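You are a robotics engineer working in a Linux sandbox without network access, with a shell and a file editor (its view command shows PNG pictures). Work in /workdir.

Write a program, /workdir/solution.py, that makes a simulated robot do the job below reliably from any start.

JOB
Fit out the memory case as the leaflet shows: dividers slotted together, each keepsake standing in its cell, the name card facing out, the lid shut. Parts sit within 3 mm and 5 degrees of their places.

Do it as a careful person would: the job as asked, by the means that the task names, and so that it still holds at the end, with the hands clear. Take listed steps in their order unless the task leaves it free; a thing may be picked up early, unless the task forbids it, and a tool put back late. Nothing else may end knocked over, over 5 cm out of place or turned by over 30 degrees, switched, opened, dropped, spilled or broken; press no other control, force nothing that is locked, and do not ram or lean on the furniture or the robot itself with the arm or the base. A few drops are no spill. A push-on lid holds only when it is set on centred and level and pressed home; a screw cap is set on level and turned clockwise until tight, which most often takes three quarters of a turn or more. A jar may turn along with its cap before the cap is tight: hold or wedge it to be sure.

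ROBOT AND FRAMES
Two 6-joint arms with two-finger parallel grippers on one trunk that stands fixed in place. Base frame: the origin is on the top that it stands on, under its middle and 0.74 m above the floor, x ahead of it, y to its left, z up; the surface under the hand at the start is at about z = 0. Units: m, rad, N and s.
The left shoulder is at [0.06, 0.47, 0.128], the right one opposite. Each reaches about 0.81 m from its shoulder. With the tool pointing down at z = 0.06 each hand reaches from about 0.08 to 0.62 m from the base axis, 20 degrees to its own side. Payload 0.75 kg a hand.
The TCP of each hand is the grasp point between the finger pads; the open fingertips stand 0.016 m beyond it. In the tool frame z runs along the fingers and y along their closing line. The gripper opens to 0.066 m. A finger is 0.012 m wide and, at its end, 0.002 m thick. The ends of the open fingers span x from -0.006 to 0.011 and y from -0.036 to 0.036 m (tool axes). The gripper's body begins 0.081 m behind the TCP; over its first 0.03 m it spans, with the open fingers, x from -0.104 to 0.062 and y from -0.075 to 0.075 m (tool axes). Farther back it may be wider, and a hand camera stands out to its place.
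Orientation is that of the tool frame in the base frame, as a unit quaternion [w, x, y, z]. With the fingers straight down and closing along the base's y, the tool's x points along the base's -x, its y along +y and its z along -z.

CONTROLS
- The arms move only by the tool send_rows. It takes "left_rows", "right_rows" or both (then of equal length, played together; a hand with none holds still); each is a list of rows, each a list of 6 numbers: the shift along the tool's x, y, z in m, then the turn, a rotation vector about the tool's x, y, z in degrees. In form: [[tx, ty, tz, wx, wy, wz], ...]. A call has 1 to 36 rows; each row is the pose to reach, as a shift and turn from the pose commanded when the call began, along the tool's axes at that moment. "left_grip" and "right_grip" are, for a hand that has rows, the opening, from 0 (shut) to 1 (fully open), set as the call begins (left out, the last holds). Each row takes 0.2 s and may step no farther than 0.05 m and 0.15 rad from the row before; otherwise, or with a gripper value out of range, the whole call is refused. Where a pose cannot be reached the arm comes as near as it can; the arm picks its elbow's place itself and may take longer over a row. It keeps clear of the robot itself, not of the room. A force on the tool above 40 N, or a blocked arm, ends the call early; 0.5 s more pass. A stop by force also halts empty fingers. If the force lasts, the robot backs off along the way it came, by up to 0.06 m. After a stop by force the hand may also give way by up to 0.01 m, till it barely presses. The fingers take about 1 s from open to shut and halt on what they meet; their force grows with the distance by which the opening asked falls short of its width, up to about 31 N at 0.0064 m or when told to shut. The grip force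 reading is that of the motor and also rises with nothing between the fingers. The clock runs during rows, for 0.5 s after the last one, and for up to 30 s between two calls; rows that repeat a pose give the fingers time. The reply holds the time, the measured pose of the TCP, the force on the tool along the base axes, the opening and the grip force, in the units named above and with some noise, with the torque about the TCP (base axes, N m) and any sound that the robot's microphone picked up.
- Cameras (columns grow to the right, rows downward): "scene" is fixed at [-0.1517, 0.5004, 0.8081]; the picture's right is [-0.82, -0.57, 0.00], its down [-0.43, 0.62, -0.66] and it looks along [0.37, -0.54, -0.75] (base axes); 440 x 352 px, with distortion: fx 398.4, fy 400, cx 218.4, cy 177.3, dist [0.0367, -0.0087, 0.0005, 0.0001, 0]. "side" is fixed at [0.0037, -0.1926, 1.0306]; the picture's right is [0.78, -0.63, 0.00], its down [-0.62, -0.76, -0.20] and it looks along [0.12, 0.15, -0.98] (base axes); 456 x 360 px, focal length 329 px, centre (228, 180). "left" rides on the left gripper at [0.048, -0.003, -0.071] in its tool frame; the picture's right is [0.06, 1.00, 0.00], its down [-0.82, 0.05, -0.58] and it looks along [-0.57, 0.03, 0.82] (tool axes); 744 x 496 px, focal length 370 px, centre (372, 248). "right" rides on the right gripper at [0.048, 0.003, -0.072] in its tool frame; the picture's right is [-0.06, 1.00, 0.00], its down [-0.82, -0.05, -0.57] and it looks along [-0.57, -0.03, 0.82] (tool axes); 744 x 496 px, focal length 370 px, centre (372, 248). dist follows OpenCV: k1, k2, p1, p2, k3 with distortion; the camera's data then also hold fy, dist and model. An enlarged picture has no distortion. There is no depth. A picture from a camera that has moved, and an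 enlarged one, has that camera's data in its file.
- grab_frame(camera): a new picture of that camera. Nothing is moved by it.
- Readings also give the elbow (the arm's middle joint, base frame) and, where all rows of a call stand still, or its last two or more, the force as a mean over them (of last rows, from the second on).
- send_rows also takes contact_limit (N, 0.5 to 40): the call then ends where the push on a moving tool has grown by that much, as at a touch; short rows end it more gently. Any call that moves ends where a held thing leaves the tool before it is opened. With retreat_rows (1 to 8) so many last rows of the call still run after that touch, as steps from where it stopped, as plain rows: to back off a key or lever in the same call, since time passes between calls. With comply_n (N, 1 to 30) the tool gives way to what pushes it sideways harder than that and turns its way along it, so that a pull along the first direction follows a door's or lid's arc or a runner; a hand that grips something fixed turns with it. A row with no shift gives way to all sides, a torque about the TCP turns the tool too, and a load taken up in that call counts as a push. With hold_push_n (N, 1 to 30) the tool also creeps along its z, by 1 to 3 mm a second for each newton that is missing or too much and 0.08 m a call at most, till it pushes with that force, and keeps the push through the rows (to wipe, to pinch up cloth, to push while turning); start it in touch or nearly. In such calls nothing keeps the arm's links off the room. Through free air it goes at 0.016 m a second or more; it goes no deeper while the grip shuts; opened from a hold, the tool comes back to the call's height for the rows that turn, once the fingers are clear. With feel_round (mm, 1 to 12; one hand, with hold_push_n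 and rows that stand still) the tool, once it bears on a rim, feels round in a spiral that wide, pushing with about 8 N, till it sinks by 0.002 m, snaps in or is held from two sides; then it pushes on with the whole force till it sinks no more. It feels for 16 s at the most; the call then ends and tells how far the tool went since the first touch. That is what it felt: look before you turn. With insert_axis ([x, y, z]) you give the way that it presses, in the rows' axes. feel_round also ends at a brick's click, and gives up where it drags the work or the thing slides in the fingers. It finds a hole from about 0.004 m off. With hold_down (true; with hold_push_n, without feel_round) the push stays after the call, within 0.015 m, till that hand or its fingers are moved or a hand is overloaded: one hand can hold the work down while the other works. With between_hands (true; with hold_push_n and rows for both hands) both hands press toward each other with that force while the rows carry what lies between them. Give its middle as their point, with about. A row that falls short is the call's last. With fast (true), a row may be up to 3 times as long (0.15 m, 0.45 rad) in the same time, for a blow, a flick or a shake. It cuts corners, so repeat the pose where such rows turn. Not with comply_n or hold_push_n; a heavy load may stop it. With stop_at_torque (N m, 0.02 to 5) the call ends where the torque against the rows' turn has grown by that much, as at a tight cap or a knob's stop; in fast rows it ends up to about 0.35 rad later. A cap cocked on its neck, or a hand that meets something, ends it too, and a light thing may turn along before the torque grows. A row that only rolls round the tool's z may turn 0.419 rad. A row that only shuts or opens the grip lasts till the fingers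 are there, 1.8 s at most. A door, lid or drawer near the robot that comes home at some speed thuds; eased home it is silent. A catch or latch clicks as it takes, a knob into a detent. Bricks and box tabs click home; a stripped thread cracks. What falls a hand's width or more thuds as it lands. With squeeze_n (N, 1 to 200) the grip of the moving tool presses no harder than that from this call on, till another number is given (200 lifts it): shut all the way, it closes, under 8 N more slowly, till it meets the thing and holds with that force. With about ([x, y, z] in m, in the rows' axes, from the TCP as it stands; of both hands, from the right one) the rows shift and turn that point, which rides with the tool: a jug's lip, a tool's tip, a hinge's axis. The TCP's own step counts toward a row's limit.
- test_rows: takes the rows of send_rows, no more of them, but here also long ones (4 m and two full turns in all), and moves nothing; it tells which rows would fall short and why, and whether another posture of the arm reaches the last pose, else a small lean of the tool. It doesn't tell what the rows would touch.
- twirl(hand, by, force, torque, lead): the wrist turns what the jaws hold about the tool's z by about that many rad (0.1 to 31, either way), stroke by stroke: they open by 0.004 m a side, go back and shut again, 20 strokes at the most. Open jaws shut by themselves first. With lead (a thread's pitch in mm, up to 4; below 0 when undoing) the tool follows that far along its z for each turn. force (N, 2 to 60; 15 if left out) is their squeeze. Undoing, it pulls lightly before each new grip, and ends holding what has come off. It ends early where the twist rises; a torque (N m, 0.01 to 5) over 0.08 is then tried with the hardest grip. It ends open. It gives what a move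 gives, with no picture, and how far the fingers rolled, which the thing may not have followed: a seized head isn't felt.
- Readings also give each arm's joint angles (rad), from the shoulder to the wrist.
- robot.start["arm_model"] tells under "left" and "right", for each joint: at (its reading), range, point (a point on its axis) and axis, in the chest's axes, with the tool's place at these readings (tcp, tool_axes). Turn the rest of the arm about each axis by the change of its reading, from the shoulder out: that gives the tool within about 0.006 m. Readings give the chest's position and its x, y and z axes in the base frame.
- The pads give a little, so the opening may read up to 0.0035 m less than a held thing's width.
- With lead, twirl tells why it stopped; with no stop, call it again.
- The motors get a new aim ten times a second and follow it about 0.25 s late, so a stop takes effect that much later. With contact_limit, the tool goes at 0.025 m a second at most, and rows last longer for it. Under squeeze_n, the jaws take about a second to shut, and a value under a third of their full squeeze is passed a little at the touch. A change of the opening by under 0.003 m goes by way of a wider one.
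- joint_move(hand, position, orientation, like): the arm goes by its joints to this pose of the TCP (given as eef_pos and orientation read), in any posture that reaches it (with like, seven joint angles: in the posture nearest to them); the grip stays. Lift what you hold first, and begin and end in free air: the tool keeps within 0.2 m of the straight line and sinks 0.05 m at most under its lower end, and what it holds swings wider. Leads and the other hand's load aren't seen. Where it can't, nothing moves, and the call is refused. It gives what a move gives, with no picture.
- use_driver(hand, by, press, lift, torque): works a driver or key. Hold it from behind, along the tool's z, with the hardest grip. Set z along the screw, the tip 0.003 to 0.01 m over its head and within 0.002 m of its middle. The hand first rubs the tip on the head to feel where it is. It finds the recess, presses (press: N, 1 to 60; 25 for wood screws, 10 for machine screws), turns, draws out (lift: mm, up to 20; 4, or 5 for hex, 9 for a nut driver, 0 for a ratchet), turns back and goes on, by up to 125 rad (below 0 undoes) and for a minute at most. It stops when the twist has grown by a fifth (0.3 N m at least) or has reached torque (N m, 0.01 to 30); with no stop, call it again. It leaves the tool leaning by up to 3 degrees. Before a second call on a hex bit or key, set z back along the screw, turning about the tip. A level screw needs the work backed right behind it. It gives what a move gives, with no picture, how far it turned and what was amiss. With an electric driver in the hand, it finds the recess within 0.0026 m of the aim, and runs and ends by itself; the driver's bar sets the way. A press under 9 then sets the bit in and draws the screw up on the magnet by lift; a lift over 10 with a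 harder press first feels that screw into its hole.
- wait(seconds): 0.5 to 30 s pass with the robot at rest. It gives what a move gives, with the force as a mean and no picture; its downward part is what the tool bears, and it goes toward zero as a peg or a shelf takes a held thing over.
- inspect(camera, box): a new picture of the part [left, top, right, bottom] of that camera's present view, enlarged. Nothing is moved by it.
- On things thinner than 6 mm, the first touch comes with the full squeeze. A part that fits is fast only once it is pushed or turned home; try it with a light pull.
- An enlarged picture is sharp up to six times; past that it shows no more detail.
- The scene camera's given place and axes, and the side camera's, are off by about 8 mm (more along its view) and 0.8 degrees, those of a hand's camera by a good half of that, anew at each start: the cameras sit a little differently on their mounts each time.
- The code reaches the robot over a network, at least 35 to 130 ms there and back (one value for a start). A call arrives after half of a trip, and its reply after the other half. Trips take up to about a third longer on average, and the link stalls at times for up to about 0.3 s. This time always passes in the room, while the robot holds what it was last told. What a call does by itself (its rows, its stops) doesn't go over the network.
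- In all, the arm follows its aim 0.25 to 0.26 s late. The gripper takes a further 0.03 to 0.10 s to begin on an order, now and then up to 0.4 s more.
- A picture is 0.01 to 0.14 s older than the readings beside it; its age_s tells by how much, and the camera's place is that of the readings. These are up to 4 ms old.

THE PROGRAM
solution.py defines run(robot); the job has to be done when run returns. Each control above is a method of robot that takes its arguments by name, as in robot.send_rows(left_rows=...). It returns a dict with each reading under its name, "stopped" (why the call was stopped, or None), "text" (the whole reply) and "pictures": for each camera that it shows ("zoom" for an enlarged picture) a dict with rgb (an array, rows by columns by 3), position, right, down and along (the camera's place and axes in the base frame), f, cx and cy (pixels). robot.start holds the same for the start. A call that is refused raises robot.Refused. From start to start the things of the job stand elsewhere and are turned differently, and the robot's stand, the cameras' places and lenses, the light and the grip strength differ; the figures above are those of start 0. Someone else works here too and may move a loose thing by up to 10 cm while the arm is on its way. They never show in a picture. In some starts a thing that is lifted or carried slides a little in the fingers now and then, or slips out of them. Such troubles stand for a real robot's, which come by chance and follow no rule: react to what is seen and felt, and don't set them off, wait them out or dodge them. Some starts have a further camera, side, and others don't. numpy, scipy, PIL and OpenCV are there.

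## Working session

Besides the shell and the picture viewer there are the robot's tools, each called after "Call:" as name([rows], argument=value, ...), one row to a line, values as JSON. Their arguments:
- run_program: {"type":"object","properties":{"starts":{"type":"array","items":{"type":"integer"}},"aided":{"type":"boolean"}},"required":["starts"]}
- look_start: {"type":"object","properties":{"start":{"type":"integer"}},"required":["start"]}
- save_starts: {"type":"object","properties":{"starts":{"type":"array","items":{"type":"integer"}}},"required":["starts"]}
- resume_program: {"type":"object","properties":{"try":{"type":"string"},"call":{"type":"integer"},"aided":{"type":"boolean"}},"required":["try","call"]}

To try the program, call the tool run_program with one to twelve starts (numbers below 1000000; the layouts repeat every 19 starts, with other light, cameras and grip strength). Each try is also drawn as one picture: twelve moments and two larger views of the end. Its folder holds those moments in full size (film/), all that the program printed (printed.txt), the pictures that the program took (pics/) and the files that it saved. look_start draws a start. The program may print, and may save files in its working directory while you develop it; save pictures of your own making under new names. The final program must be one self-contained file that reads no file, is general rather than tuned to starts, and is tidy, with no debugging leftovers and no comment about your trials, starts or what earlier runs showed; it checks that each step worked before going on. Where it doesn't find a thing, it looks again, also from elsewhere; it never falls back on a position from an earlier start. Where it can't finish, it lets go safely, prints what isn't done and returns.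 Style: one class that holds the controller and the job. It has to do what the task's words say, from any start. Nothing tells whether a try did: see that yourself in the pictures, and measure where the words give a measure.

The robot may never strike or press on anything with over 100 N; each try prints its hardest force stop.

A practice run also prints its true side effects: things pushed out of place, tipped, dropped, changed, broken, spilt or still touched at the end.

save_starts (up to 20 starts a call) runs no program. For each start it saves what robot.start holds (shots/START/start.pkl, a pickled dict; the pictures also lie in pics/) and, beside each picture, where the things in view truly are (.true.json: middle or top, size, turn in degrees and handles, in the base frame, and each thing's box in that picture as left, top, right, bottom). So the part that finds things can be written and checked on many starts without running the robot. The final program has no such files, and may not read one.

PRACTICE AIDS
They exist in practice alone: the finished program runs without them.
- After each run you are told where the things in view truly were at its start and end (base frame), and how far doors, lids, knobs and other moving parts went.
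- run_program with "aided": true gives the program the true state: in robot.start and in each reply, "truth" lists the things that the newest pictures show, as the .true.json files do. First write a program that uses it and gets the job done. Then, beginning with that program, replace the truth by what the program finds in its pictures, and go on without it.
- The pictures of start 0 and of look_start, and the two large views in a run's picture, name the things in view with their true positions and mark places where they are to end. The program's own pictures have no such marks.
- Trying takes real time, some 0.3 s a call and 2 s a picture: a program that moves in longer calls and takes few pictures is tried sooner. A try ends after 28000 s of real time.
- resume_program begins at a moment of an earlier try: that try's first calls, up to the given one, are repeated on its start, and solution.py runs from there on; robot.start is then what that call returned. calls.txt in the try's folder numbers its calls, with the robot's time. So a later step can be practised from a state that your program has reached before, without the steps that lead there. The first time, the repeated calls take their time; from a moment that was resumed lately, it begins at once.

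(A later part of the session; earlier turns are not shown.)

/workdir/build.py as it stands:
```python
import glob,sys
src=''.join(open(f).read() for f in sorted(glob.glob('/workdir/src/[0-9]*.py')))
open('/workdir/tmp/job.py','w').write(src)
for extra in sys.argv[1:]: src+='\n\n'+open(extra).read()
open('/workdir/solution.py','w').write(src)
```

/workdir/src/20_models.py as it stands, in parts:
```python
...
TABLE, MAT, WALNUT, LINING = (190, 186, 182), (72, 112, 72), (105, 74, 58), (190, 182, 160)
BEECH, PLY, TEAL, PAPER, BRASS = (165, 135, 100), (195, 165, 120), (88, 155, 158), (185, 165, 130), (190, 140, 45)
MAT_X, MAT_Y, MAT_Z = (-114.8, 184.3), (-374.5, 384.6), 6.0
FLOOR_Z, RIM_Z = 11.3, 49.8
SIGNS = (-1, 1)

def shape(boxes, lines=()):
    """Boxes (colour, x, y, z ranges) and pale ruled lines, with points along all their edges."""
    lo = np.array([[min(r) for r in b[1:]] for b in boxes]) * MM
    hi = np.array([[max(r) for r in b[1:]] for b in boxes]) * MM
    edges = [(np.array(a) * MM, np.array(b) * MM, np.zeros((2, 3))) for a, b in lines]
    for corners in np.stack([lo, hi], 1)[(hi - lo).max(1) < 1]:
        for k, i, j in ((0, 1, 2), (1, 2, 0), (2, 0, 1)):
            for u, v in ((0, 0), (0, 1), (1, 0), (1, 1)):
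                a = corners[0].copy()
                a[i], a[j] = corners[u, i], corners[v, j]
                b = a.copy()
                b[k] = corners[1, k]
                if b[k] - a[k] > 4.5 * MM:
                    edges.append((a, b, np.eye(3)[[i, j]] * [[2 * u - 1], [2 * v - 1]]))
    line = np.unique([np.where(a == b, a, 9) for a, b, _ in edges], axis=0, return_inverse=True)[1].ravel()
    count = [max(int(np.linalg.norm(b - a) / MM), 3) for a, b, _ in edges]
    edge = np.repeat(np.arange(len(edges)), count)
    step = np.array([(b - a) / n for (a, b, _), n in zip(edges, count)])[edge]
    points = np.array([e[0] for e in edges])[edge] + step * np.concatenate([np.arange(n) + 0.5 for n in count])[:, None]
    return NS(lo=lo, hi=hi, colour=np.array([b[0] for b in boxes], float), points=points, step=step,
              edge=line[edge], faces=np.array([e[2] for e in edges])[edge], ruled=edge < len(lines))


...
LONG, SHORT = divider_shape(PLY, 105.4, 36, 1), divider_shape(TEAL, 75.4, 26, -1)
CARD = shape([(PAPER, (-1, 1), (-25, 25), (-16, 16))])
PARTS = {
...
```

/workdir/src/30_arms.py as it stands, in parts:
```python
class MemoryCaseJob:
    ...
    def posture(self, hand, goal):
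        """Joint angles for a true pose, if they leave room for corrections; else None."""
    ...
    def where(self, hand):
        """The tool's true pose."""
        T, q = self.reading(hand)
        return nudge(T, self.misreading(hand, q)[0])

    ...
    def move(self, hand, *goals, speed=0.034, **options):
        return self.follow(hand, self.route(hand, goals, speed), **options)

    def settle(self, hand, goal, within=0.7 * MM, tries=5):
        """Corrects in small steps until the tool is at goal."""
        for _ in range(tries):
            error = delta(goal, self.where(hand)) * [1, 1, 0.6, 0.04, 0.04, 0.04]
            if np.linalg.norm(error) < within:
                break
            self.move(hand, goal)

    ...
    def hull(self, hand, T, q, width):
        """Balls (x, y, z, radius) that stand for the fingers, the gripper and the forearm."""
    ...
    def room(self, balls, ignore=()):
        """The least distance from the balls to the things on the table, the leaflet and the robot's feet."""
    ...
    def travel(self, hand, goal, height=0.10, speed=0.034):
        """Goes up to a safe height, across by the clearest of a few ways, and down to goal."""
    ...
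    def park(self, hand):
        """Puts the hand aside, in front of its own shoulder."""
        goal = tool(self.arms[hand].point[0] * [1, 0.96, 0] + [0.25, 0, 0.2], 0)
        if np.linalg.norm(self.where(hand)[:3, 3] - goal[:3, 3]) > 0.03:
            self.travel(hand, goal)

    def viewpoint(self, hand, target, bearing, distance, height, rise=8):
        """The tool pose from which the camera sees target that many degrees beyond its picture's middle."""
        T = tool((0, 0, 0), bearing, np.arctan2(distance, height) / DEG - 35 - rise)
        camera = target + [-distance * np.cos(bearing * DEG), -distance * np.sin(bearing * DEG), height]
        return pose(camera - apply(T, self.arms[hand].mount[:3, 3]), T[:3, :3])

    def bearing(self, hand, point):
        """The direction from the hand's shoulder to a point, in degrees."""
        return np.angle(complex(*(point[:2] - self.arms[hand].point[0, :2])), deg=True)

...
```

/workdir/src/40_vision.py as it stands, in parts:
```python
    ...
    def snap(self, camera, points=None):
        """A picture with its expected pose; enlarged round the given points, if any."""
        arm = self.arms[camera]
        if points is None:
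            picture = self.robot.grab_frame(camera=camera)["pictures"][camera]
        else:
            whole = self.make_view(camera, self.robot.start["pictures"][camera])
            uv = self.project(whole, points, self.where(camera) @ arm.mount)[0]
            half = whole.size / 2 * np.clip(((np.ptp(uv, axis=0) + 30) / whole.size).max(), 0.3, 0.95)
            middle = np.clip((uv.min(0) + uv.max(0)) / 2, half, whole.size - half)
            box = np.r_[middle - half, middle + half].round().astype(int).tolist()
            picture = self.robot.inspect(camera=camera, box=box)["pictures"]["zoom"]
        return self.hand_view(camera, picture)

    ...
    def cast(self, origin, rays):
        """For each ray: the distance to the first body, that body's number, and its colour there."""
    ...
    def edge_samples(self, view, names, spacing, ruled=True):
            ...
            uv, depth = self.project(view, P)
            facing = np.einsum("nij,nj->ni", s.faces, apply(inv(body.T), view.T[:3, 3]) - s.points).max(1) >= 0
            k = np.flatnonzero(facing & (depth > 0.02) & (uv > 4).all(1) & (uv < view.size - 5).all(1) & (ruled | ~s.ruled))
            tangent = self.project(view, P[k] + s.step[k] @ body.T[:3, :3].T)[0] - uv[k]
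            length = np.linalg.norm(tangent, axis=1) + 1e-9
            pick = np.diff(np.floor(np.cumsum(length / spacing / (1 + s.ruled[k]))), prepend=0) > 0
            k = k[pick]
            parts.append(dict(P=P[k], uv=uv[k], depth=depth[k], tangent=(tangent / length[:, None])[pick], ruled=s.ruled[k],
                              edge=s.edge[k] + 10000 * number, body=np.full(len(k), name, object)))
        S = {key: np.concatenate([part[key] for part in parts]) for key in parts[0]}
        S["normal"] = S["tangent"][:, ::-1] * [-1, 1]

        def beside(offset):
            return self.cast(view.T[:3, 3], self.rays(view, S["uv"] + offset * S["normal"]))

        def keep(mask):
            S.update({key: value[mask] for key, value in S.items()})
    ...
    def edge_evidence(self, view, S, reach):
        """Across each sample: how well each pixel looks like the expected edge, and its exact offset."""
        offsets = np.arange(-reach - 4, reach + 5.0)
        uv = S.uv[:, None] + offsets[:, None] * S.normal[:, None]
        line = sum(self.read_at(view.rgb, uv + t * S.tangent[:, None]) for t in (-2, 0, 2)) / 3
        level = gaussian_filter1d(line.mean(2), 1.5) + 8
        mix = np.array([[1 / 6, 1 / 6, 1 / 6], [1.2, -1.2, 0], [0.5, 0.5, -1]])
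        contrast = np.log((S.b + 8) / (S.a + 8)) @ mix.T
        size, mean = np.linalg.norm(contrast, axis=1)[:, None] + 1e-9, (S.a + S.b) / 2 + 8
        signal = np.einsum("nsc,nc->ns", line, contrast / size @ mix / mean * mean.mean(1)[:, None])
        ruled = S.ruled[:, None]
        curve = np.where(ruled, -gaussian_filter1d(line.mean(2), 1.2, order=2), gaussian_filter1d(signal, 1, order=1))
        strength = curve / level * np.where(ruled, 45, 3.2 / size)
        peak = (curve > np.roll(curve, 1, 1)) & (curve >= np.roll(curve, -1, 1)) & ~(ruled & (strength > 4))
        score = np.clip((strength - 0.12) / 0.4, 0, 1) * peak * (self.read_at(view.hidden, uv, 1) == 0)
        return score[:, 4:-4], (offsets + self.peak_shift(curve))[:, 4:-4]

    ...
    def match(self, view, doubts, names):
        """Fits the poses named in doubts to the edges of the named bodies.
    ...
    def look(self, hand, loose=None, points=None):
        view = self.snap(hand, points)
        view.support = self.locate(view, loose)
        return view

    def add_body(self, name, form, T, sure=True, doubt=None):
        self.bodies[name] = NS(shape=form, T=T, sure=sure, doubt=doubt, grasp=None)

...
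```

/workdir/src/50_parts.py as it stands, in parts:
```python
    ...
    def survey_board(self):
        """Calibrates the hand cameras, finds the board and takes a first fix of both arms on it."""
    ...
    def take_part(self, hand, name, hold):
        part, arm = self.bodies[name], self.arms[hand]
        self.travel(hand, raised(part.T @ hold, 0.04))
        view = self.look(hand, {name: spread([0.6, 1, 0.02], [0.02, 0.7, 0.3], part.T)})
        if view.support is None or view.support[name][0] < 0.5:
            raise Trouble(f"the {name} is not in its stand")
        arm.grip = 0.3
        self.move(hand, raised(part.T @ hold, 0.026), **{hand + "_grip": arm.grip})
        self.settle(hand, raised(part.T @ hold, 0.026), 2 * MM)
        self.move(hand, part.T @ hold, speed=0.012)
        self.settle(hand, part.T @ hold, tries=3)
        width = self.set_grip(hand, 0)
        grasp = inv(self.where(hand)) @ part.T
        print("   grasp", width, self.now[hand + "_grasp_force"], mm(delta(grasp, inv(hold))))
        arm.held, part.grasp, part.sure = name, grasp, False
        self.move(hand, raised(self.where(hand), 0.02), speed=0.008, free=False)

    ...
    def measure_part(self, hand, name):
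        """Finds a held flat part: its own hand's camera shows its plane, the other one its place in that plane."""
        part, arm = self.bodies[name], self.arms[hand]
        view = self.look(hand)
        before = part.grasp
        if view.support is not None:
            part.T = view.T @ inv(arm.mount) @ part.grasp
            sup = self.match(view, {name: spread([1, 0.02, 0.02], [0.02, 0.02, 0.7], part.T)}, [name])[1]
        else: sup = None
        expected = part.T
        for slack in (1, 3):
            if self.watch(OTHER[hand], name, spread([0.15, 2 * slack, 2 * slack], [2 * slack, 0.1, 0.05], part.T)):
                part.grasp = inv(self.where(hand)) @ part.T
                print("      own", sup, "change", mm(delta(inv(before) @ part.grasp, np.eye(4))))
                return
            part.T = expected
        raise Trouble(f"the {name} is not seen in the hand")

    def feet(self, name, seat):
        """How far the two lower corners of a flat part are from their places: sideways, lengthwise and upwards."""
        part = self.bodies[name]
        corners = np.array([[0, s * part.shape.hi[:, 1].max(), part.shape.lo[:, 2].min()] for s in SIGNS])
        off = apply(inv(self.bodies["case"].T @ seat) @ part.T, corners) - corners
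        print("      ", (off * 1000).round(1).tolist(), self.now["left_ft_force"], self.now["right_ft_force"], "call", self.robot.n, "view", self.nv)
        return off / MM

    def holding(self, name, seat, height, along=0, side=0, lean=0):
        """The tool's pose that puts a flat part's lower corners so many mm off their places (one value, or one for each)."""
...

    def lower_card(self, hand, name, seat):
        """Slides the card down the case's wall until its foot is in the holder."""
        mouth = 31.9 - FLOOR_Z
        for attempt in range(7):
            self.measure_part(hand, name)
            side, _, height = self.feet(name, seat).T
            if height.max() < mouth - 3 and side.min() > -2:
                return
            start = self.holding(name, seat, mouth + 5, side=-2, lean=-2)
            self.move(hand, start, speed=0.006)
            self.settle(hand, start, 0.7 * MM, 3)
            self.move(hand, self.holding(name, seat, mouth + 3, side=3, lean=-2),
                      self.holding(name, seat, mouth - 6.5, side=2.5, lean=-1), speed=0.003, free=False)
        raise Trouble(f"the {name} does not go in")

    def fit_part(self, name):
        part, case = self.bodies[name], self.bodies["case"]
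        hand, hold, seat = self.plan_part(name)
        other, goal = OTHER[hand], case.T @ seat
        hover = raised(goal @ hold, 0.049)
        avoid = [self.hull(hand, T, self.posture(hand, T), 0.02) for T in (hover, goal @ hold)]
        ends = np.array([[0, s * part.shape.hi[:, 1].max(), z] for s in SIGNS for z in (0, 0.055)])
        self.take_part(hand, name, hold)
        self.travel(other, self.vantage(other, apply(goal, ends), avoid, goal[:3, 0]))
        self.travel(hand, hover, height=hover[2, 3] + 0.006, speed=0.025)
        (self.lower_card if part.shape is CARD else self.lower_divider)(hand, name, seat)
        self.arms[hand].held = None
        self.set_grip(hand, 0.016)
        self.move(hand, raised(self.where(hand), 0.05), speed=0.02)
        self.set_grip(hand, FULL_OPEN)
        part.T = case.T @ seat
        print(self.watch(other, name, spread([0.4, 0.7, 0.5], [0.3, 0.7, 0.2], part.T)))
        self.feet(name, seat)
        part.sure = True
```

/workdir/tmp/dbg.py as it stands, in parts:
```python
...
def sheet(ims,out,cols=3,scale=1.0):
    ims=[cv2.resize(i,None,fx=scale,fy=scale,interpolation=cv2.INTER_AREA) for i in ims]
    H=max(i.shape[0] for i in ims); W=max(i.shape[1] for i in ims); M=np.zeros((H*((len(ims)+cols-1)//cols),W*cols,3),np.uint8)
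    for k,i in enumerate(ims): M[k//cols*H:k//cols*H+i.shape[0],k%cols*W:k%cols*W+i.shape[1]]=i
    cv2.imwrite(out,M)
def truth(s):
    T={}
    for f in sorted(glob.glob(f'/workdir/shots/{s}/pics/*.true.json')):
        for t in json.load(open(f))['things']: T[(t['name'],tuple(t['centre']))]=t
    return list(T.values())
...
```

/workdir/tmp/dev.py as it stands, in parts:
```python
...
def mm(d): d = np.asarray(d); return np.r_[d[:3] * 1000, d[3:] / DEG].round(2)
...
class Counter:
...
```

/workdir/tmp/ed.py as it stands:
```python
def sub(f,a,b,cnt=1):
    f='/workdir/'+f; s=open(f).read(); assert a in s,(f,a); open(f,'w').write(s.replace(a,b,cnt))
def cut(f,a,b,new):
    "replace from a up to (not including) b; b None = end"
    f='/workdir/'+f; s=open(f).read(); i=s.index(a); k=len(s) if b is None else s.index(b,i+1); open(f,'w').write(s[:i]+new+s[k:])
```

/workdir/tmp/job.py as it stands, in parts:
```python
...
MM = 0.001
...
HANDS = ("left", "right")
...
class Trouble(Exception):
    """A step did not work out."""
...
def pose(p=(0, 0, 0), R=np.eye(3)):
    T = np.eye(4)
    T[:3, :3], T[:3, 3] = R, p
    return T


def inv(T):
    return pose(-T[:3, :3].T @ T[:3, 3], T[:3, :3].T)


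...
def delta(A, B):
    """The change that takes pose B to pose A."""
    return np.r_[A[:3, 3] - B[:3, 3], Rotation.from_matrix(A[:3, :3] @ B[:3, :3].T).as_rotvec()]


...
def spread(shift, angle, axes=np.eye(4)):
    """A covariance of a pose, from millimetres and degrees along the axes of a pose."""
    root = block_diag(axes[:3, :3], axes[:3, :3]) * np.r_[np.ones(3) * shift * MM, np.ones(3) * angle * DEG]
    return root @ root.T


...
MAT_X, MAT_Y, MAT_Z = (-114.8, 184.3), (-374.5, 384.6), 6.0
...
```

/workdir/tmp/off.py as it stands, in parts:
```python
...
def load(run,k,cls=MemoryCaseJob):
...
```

View /workdir/tmp/a.png

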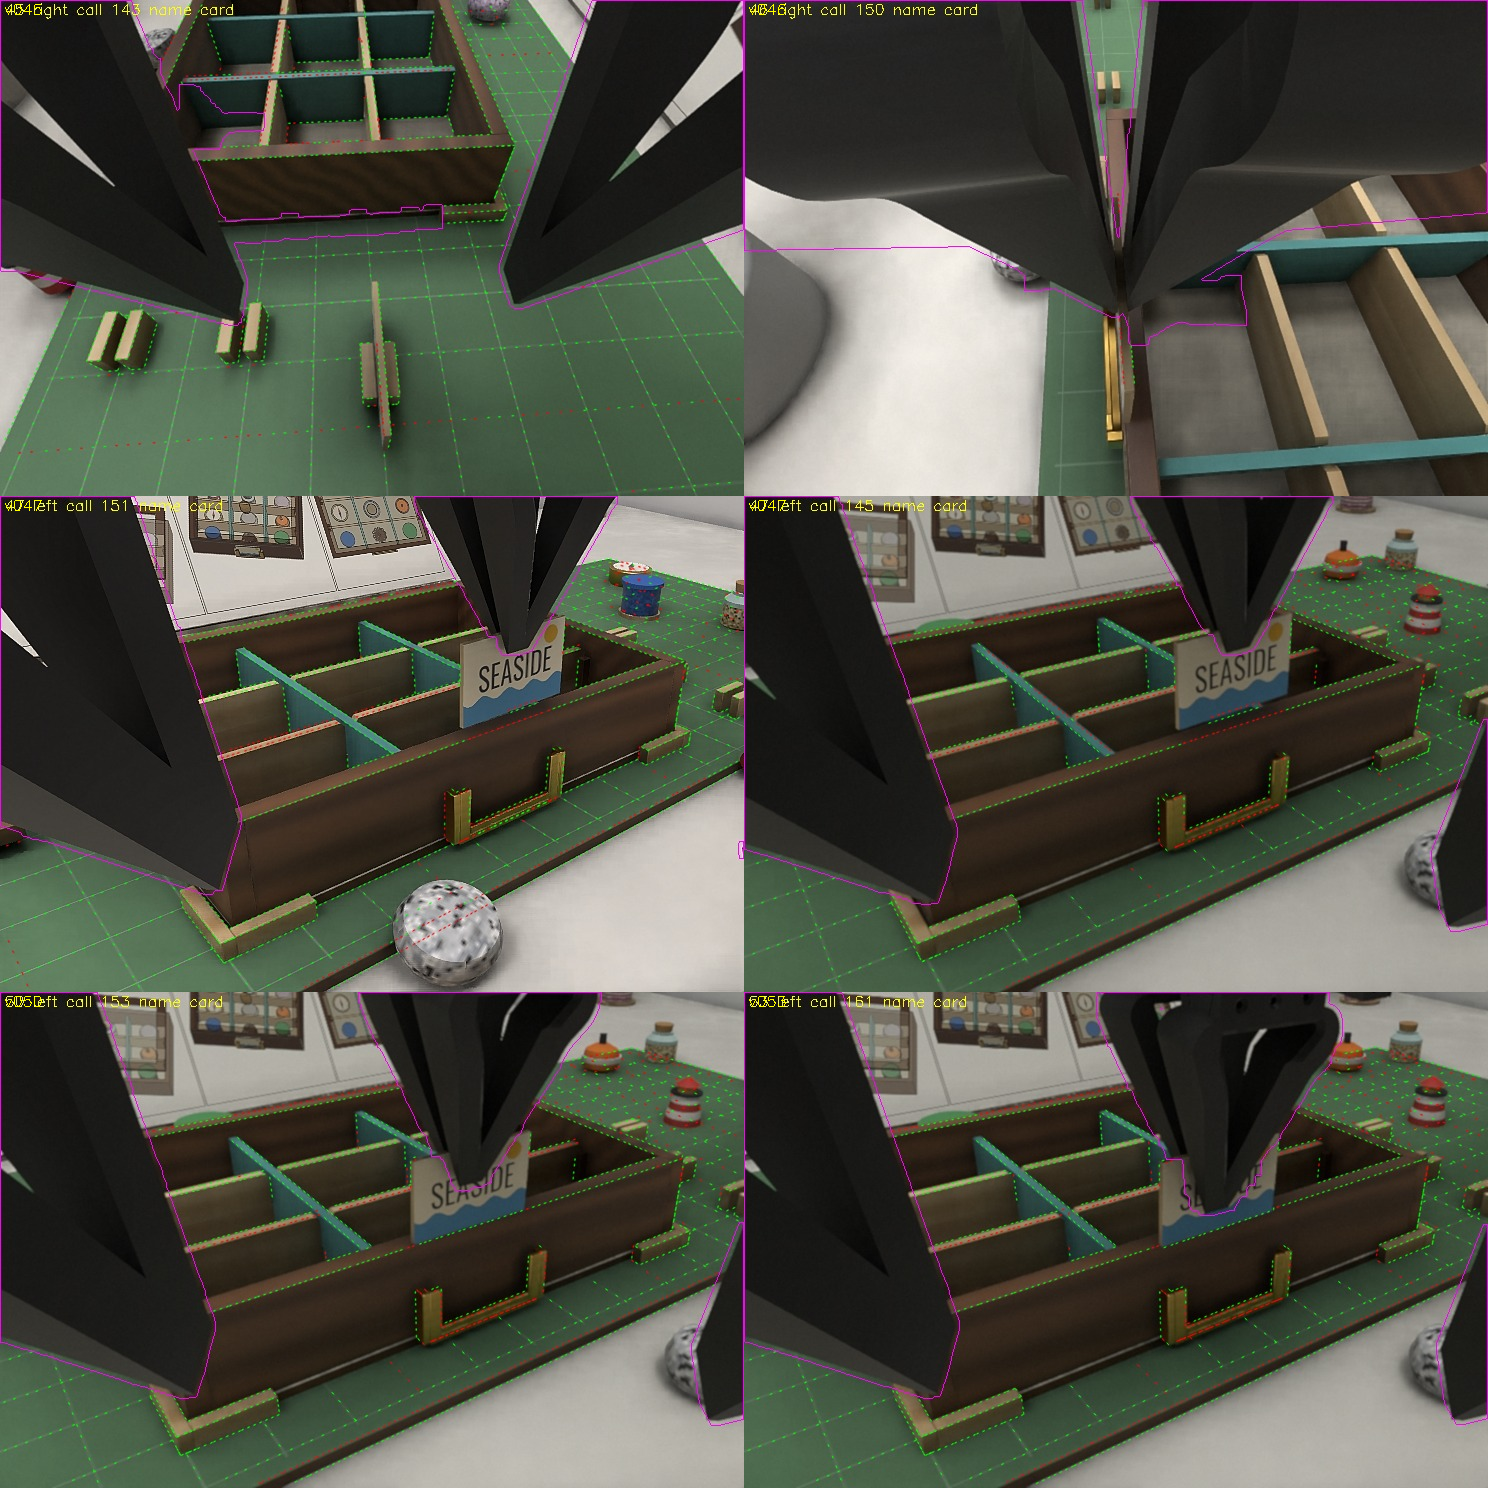

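```bash
cd /workdir/tmp; python3 - <<'E'
from dbg import *
import collections
names=collections.Counter(); crops=collections.defaultdict(list)
for s in range(38):
    for f in sorted(glob.glob(f'/workdir/shots/{s}/pics/*.true.json')):
        d=json.load(open(f)); cam=f.split('_')[-1].split('.')[0]
        for t in d['things']:
            names[t['name']]+=1
            if cam in HANDS:
                b=t.get('box') or d.get('boxes',{}).get(t['name'])
                if b is None: continue
                crops[t['name']].append((s,f.replace('.true.json','.png'),b))
print(names); print(d.keys(), d['things'][0])
E
```

```text
Counter({'long divider': 304, 'short divider': 304, 'model lighthouse': 152, 'little sand jar': 152, 'sea urchin shell': 152, 'pocket compass': 152, 'beach pebble': 152, 'model buoy': 152, 'kite string reel': 152, 'larch cone': 152, 'green-topped film tub': 152, 'glazed lid': 152, 'seaside name card': 152, 'memory case': 136, 'green twine spool': 8, 'folded cream baby top': 4, 'green project board': 4})
dict_keys(['time_s', 'things']) {'name': 'long divider', 'centre': [0.135, 0.245, 0.021], 'size': [0.211, 0.004, 0.03], 'yaw': -90.0, 'tilt': 0, 'foot_top_z': [0.006, 0.036], 'box': [73, 114, 137, 163]}
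```

```bash
cd /workdir/tmp; cat > t5.py <<'E'
from dbg import *
import collections
crops=collections.defaultdict(list)
for s in range(38):
    for f in sorted(glob.glob(f'/workdir/shots/{s}/pics/*.true.json')):
        d=json.load(open(f)); cam=f.split('_')[-1].split('.')[0]
        for t in d['things']:
            if t['name'] in('green twine spool','folded cream baby top') and cam=='left': print(s,t)
            b=t.get('box')
            if cam in HANDS and b and b[0]>3 and b[1]>3 and b[2]<740 and b[3]<492:
                im=cv2.imread(f.replace('.true.json','.png')); c=im[b[1]:b[3],b[0]:b[2]]
                if c.size and (c.max(2)<45).mean()<.2: crops[t['name']].append((s,f,b))
rows=[]
for n in ['model lighthouse','little sand jar','sea urchin shell','pocket compass','beach pebble','model buoy','kite string reel','larch cone','green-topped film tub']:
    L=sorted(crops[n],key=lambda c:-(c[2][2]-c[2][0]))[:12]
    for k in range(12):
        if k>=len(L): rows.append(np.zeros((120,120,3),np.uint8)); continue
        s,f,b=L[k]; im=cv2.imread(f.replace('.true.json','.png')); c=((b[0]+b[2])/2,(b[1]+b[3])/2); w=int(max(b[2]-b[0],b[3]-b[1])*1.15)
        rows.append(cv2.resize(cv2.getRectSubPix(im,(w,w),c)[::-1,::-1],(120,120),interpolation=cv2.INTER_CUBIC))
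sheet(rows,'a.png',12)
E
python3 t5.py
```

```text
5 {'name': 'green twine spool', 'centre': [0.615, 0.54, 0.025], 'size': [0.048, 0.048, 0.05], 'yaw': 90.0, 'tilt': 0, 'foot_top_z': [0.0, 0.05], 'box': [396, 281, 448, 347]}
16 {'name': 'folded cream baby top', 'centre': [0.403, 0.686, 0.034], 'size': [0.163, 0.178, 0.02], 'yaw': -89.0, 'tilt': 0, 'foot_top_z': [0.022, 0.046], 'box': [570, 0, 744, 259]}
24 {'name': 'green twine spool', 'centre': [0.615, 0.54, 0.025], 'size': [0.048, 0.048, 0.05], 'yaw': 90.0, 'tilt': 0, 'foot_top_z': [0.0, 0.05], 'box': [391, 263, 438, 322]}
```

View /workdir/tmp/a.png

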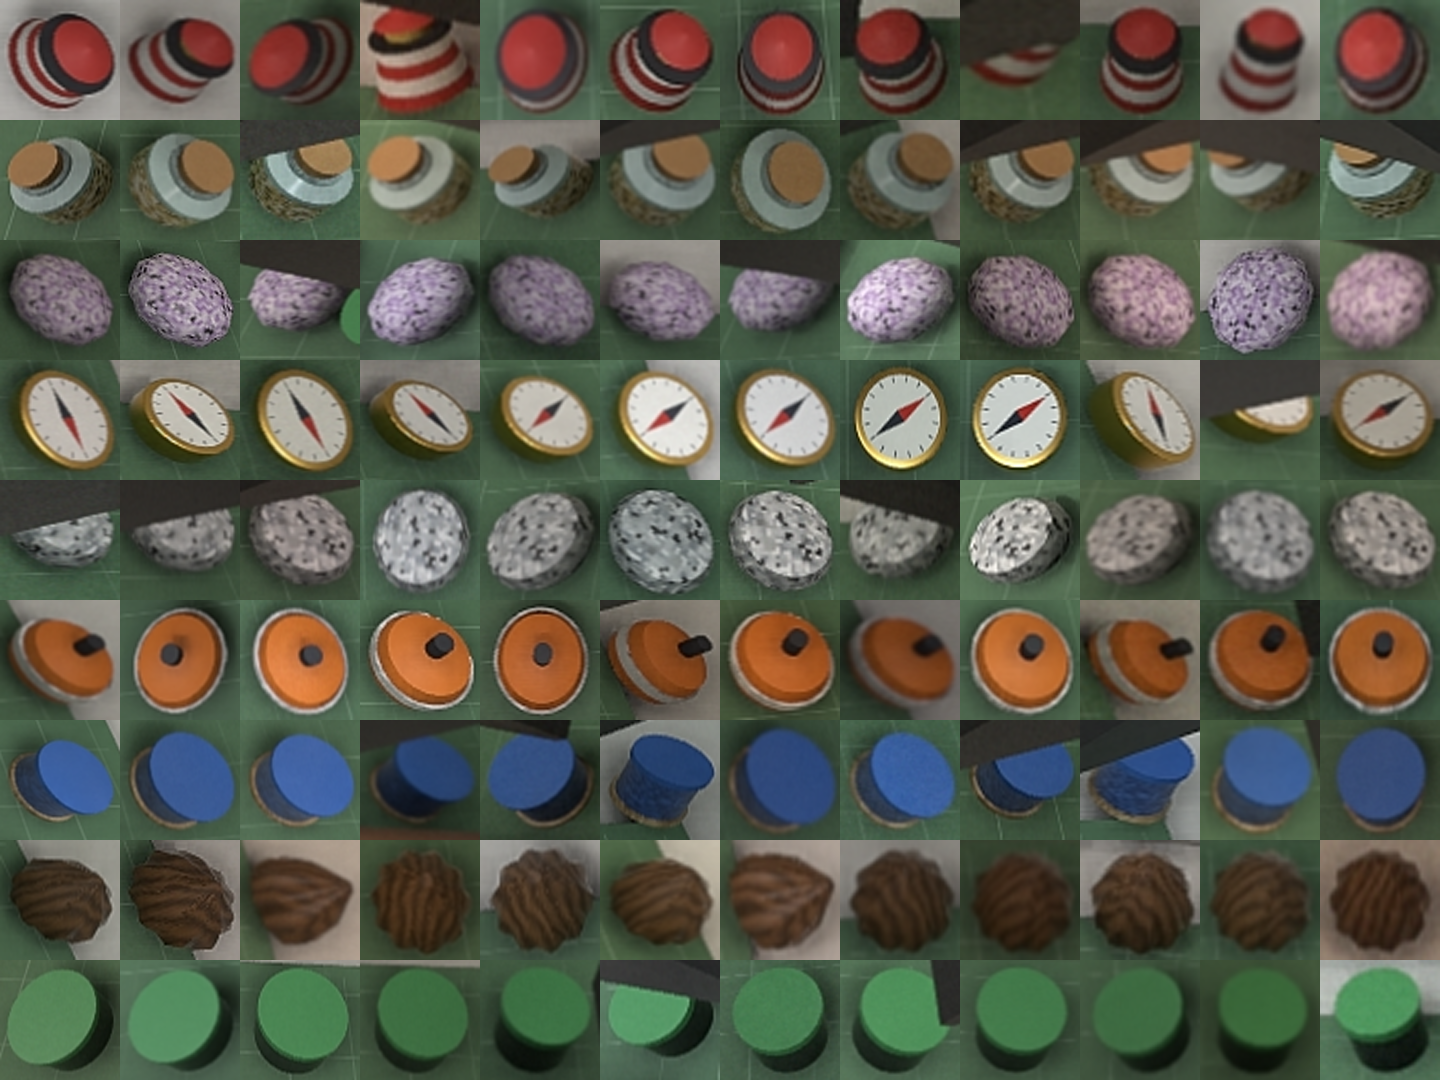

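View /workdir/tmp/sides.png

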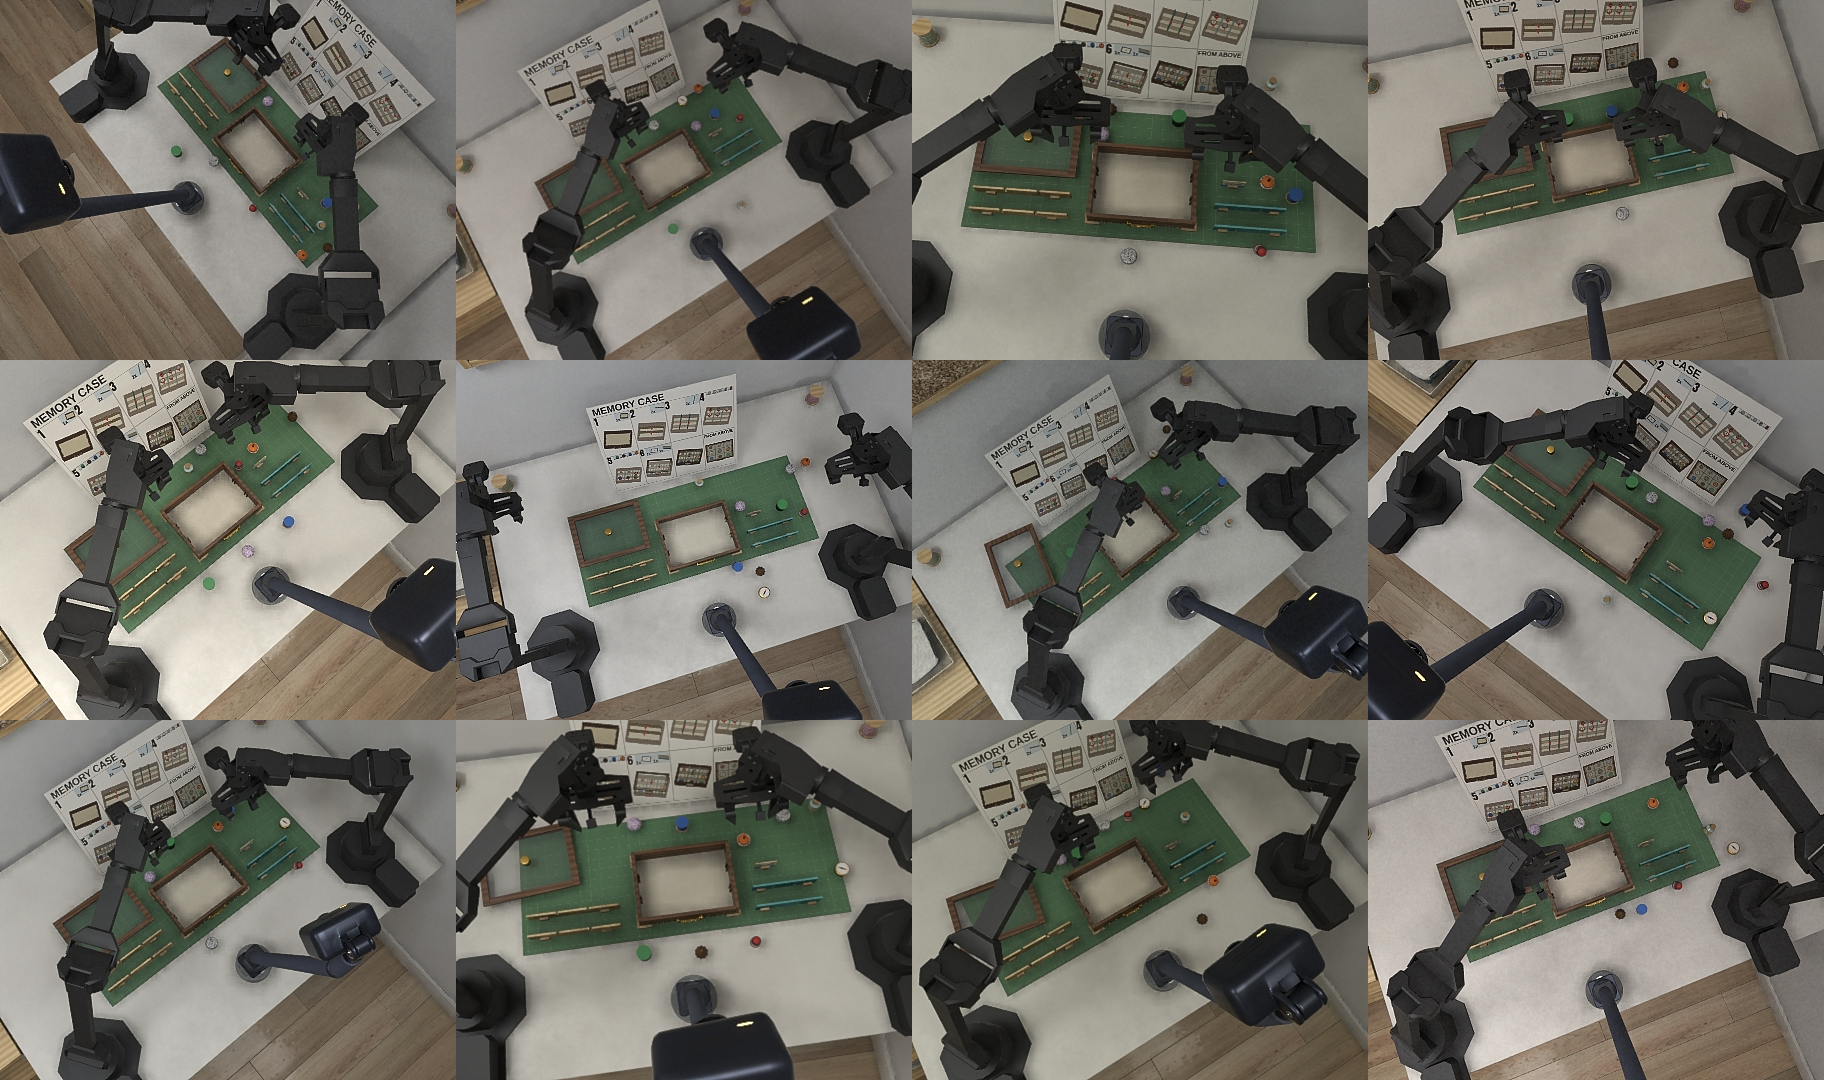

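```bash
cd /workdir/tmp; cat > t6.py <<'E'
from dbg import *
K=['model lighthouse','little sand jar','sea urchin shell','pocket compass','beach pebble','model buoy','kite string reel','larch cone','green-topped film tub']
rows=[];P=[]
for s in range(19):
    T=truth(s); L=sorted([t['centre'] for t in T if t['name']=='long divider']); o=np.array(L[0][:2])*1000-[-80,260]
    for t in T:
        if t['name'] in K:
            x,y=np.array(t['centre'][:2])*1000-o
            out=np.array([MAT_X[0]-x,x-MAT_X[1],MAT_Y[0]-y,y-MAT_Y[1]]); r=t['size'][0]*500
            P.append((x,y,K.index(t['name']),o[0],o[1]))
            if t['tilt']>1 or abs(out.max())<r: rows.append((K.index(t['name']),round(out.max(),1),s,t['tilt'],int(t['centre'][2]*1000),np.sort(out)[-2].round()))
        if t['name']=='glazed lid': print(s,o,np.array(t['centre'])*1000-[*o,0],t['yaw'],t['tilt'])
for k in range(9): print(K[k],[(float(r[1]),r[3],r[4])+((f'corner{r[5]}',) if r[5]>-20 else ()) for r in sorted(rows) if r[0]==k])
im=np.full((900,1000,3),255,np.uint8)
def px(x,y): return (int(500-y),int(500-x))
cv2.rectangle(im,px(MAT_X[0],MAT_Y[0]),px(MAT_X[1],MAT_Y[1]),(0,150,0)); cv2.rectangle(im,px(-84,-114),px(84,114),(0,0,150)); cv2.line(im,px(207,-200),px(207,216),(0,0,0),2)
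for x,y,k,_,_ in P: cv2.circle(im,px(x,y),15,(200,0,0),1); cv2.putText(im,str(k),px(x-4,y+4),0,.4,(0,0,0))
cv2.imwrite('a.png',im[150:830])
E
python3 t6.py
```

```text
0 [265. -15.] [ 93. 265.  21.] -90.0 0
1 [265. -15.] [ 93. 265.  21.] -90.0 0
2 [315. -15.] [ 93. 265.  21.] -90.0 0
3 [315. -65.] [ 93. 265.  21.] -90.0 0
4 [265. -15.] [ 93. 265.  21.] -90.0 0
5 [265. -15.] [ 93. 265.  21.] -90.0 0
6 [265. -15.] [155. 344.  20.] -14.0 2
7 [265. -15.] [ 93. 265.  21.] -90.0 0
8 [265. -15.] [ 93. 265.  21.] -90.0 0
9 [265. -15.] [105. 363.  21.] 96.0 0
10 [265. -15.] [104. 313.  21.] 82.0 0
11 [315. -65.] [ 93. 265.  21.] -90.0 0
12 [265. -15.] [ 80. 323.  21.] 92.0 0
13 [265. -15.] [ 93. 265.  21.] -90.0 0
14 [265. -15.] [ 93. 265.  21.] -90.0 0
15 [265. -15.] [ 71. 306.  21.] -88.0 0
16 [265. -65.] [ 93. 265.  21.] -90.0 0
17 [265. -15.] [121. 336.  21.] 9.0 2
18 [215. -15.] [ 93. 265.  21.] -90.0 0
model lighthouse [(-11.3, 0, 22), (8.2, 27, 19), (8.7, 29, 20), (9.2, 23, 19), (10.2, 20, 19), (11.2, 19, 19), (12.2, 17, 19), (13.2, 16, 18)]
little sand jar [(-13.3, 0, 22), (-12.5, 0, 22), (-1.8, 0, 22), (11.2, 19, 19), (11.5, 19, 19)]
sea urchin shell [(-13.3, 0, 17), (-8.3, 0, 17), (-0.3, 0, 17)]
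pocket compass [(-10.3, 0, 13), (-6.5, 0, 13), (-5.3, 0, 13), (-1.5, 0, 13), (6.5, 17, 11), (7.7, 17, 11), (14.7, 12, 10)]
beach pebble [(-16.3, 0, 16), (-11.3, 0, 16), (-10.5, 0, 16), (-7.3, 0, 16), (-4.3, 0, 16), (12.2, 17, 12), (12.2, 17, 12)]
model buoy [(-15.3, 0, 21), (-12.8, 0, 21), (-4.5, 0, 21), (-1.5, 0, 21), (-1.3, 0, 21), (12.2, 22, 17), (14.5, 13, 17)]
kite string reel [(13.2, 14, 16), (15.7, 13, 16, 'corner-10.0')]
larch cone [(-6.5, 0, 22), (-2.5, 0, 22), (-0.3, 0, 22), (-0.3, 0, 22), (10.2, 34, 18), (10.5, 36, 18)]
green-topped film tub [(-14.3, 0, 21), (-11.3, 0, 21)]
```

View /workdir/tmp/a.png

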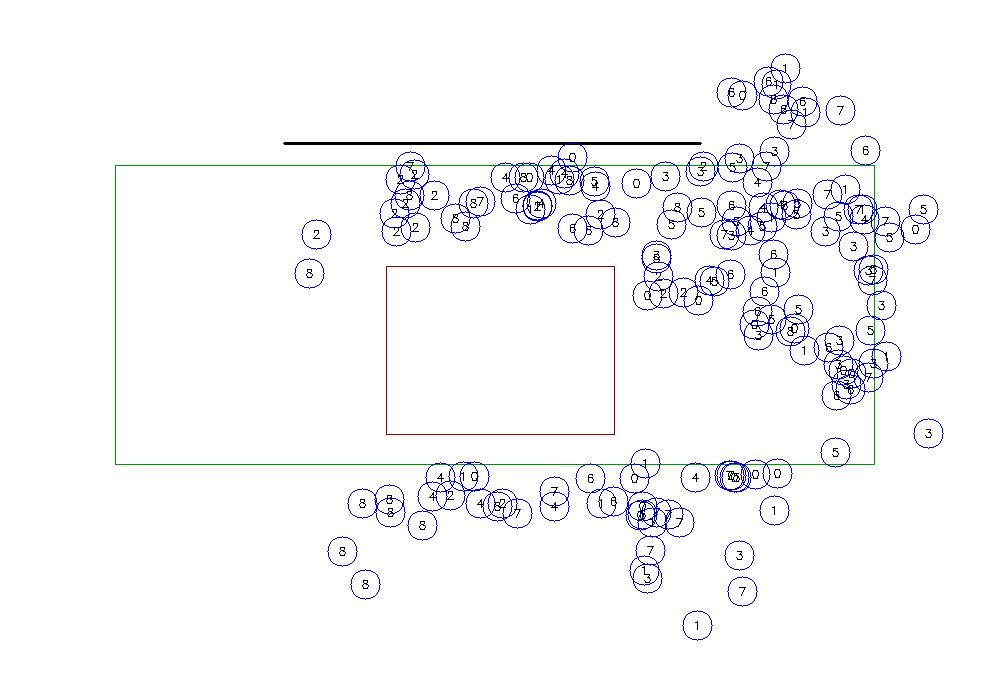

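```bash
cd /workdir
cd tmp; python3 - <<'E'
from ed import *
sub('src/20_models.py','def shape(boxes, lines=()):','def shape(boxes, lines=(), printed=False):')
sub('src/20_models.py','ruled=edge < len(lines))','ruled=edge < len(lines), printed=printed)')
sub('src/20_models.py','(-25, 25), (-16, 16))])','(-25, 25), (-16, 16))], printed=True)')
sub('src/20_models.py','(185, 165, 130), (190, 140, 45)','(235, 235, 235), (190, 140, 45)')
sub('src/40_vision.py','body=np.full(len(k), name, object)))','body=np.full(len(k), name, object),\n                              printed=np.full(len(k), s.printed)))')
sub('src/40_vision.py','''        strength = curve / level * np.where(ruled, 45, 3.2 / size)
''','''        curve[S.printed] = np.linalg.norm(gaussian_filter1d(line[S.printed], 1, axis=1, order=1), axis=2) / 1.7
        size[S.printed] = 0.4
        strength = curve / level * np.where(ruled, 45, 3.2 / size)
''')
cut('src/50_parts.py','        view = self.look(hand)\n        before','        expected = part.T','''        view = self.look(hand)
        before, sup = part.grasp, None
        if view.support is not None:
            part.T = view.T @ inv(arm.mount) @ part.grasp
            if part.shape is not CARD:
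                sup = self.match(view, {name: spread([1, 0.02, 0.02], [0.02, 0.02, 0.7], part.T)}, [name])[1][name]
''')
sub('src/50_parts.py','''print("      own", sup, "change", mm(delta(inv(before) @ part.grasp, np.eye(4))))''','''print("      own", np.round(sup or 0, 2), "change", mm(delta(inv(before) @ part.grasp, np.eye(4))), "y", round(part.grasp[1, 3] * 1000, 2))''')
sub('src/50_parts.py','''        arm.held, part.grasp, part.sure = name, grasp, False
''','''        grasp[1, 3] = 0
        arm.held, part.grasp, part.sure = name, grasp, False
''')
cut('src/50_parts.py','    def lower_card(','    def fit_part','''    def lower_card(self, hand, name, seat):
        """Slides the card down the case's wall until its foot is in the holder."""
        rim, mouth = RIM_Z - FLOOR_Z, 31.9 - FLOOR_Z

        def place(*args, **options):
            return self.holding(name, seat, *args, lean=-2, **options)
        for attempt in range(7):
            self.measure_part(hand, name)
            side, _, height = self.feet(name, seat).T
            if height.max() < mouth - 2.5 and side.mean() > -2.2:
                return
            s = SIGNS[attempt % 2]
            self.move(hand, place(max(height.max() + 2, mouth + 5), side=-7), speed=0.006, free=False)
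            self.move(hand, place(mouth + 5, side=-5), speed=0.008)
            self.settle(hand, place(mouth + 4, side=-3), 0.8 * MM, 3)
            sweep = [place(mouth - 2 - 0.7 * k, 2.2 * s * np.sin(k * np.pi / 3), 3) for k in range(7)]
            self.move(hand, place(mouth + 3, side=3), *sweep, speed=0.003, free=False)
        raise Trouble(f"the {name} does not go in")

''')
sub('src/50_parts.py','        rim, mouth = RIM_Z - FLOOR_Z, 31.9 - FLOOR_Z\n','        mouth = 31.9 - FLOOR_Z\n')
E
cat > e4.py <<'E'
KN=['model lighthouse','little sand jar','sea urchin shell','pocket compass','beach pebble','model buoy','kite string reel','larch cone','green-topped film tub']
def main(j):
    tr={t['name']:t for t in j.robot.start['truth']}
    j.survey_board()
    for n in KN:
        if n in tr:
            t=tr[n]; r=t['size'][0]*500; j.add_body(n,shape([(TABLE,(-r,r),(-r,r),(-16,16))]),pose(t['centre']),sure=False)
    j.add_body('lid',shape([(TABLE,(-84,84),(-114,114),(-15,-2)),(TABLE,(-10,10),(-10,10),(-15,16))]),pose(tr['glazed lid']['centre']),sure=False)
    j.stage='card'
    try: j.fit_part('name card')
    except Trouble as e: print(e)
    j.park('left'); j.park('right')
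    last=None
    todo=[(n,np.array(tr[n]['centre']),.024) for n in KN if n in tr]
    c=np.array(tr['glazed lid']['centre']); todo+=[('knob',c+[0,0,.005],.024),('lid corner',c+[-.084,.114,-.008],.024)]
    for n,p,w in sorted(todo,key=lambda t:t[1][1]):
        hand='right' if p[1]<0 else 'left'; j.stage=n
        if last and last!=hand: j.park(last)
        last=hand; best=None
        for h in (.045,.065,.09,.12,.15):
            for d in (.16,.2,.24):
                for off in (0,20,-20,40,-40,60,-60):
                    T=j.viewpoint(hand,p,j.bearing(hand,p)+off,d,h,rise=8); q=j.posture(hand,T)
                    if q is None: continue
                    b=j.hull(hand,T,q,.066); cam=(T@j.arms[hand].mount)[:3,3]
                    if j.room(b)<.016: continue
                    if n in j.bodies:
                        dep,own,_=j.cast(cam,(p+np.array([[0,0,-.006],[0,0,0]])-cam))
                        if (own!=list(j.bodies).index(n)).any(): continue
                    best=T; break
                if best is not None: break
            if best is not None: break
        if best is None: print('none',n); continue
        try: j.travel(hand,best)
        except Trouble as e: print(n,e); continue
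        v=j.look(hand); z=j.snap(hand,p+w*np.array(np.meshgrid([-1,1],[-1,1],[-.8,.8])).reshape(3,-1).T)
        print(n,h,d,v.support is not None,'view',j.nv)
E
cd ..; sed -i 's/\.max(), 0\.3, 0\.95)/.max(), 0.2, 0.95)/' src/40_vision.py; python3 build.py tmp/dev.py tmp/e4.py; python3 - <<'E'
import pickle
s=pickle.load(open('/workdir/shots/0/start.pkl','rb')); print(s.keys())
E
```

```text
dict_keys(['stopped', 'text', 'time', 'left_eef_pos', 'left_orientation', 'left_ft_force', 'left_ft_torque', 'left_opening', 'left_grasp_force', 'left_joint angles', 'left_elbow', 'right_eef_pos', 'right_orientation', 'right_ft_force', 'right_ft_torque', 'right_opening', 'right_grasp_force', 'right_joint angles', 'right_elbow', 'chest position', 'chest axes', 'pictures', 'arm_model'])
```

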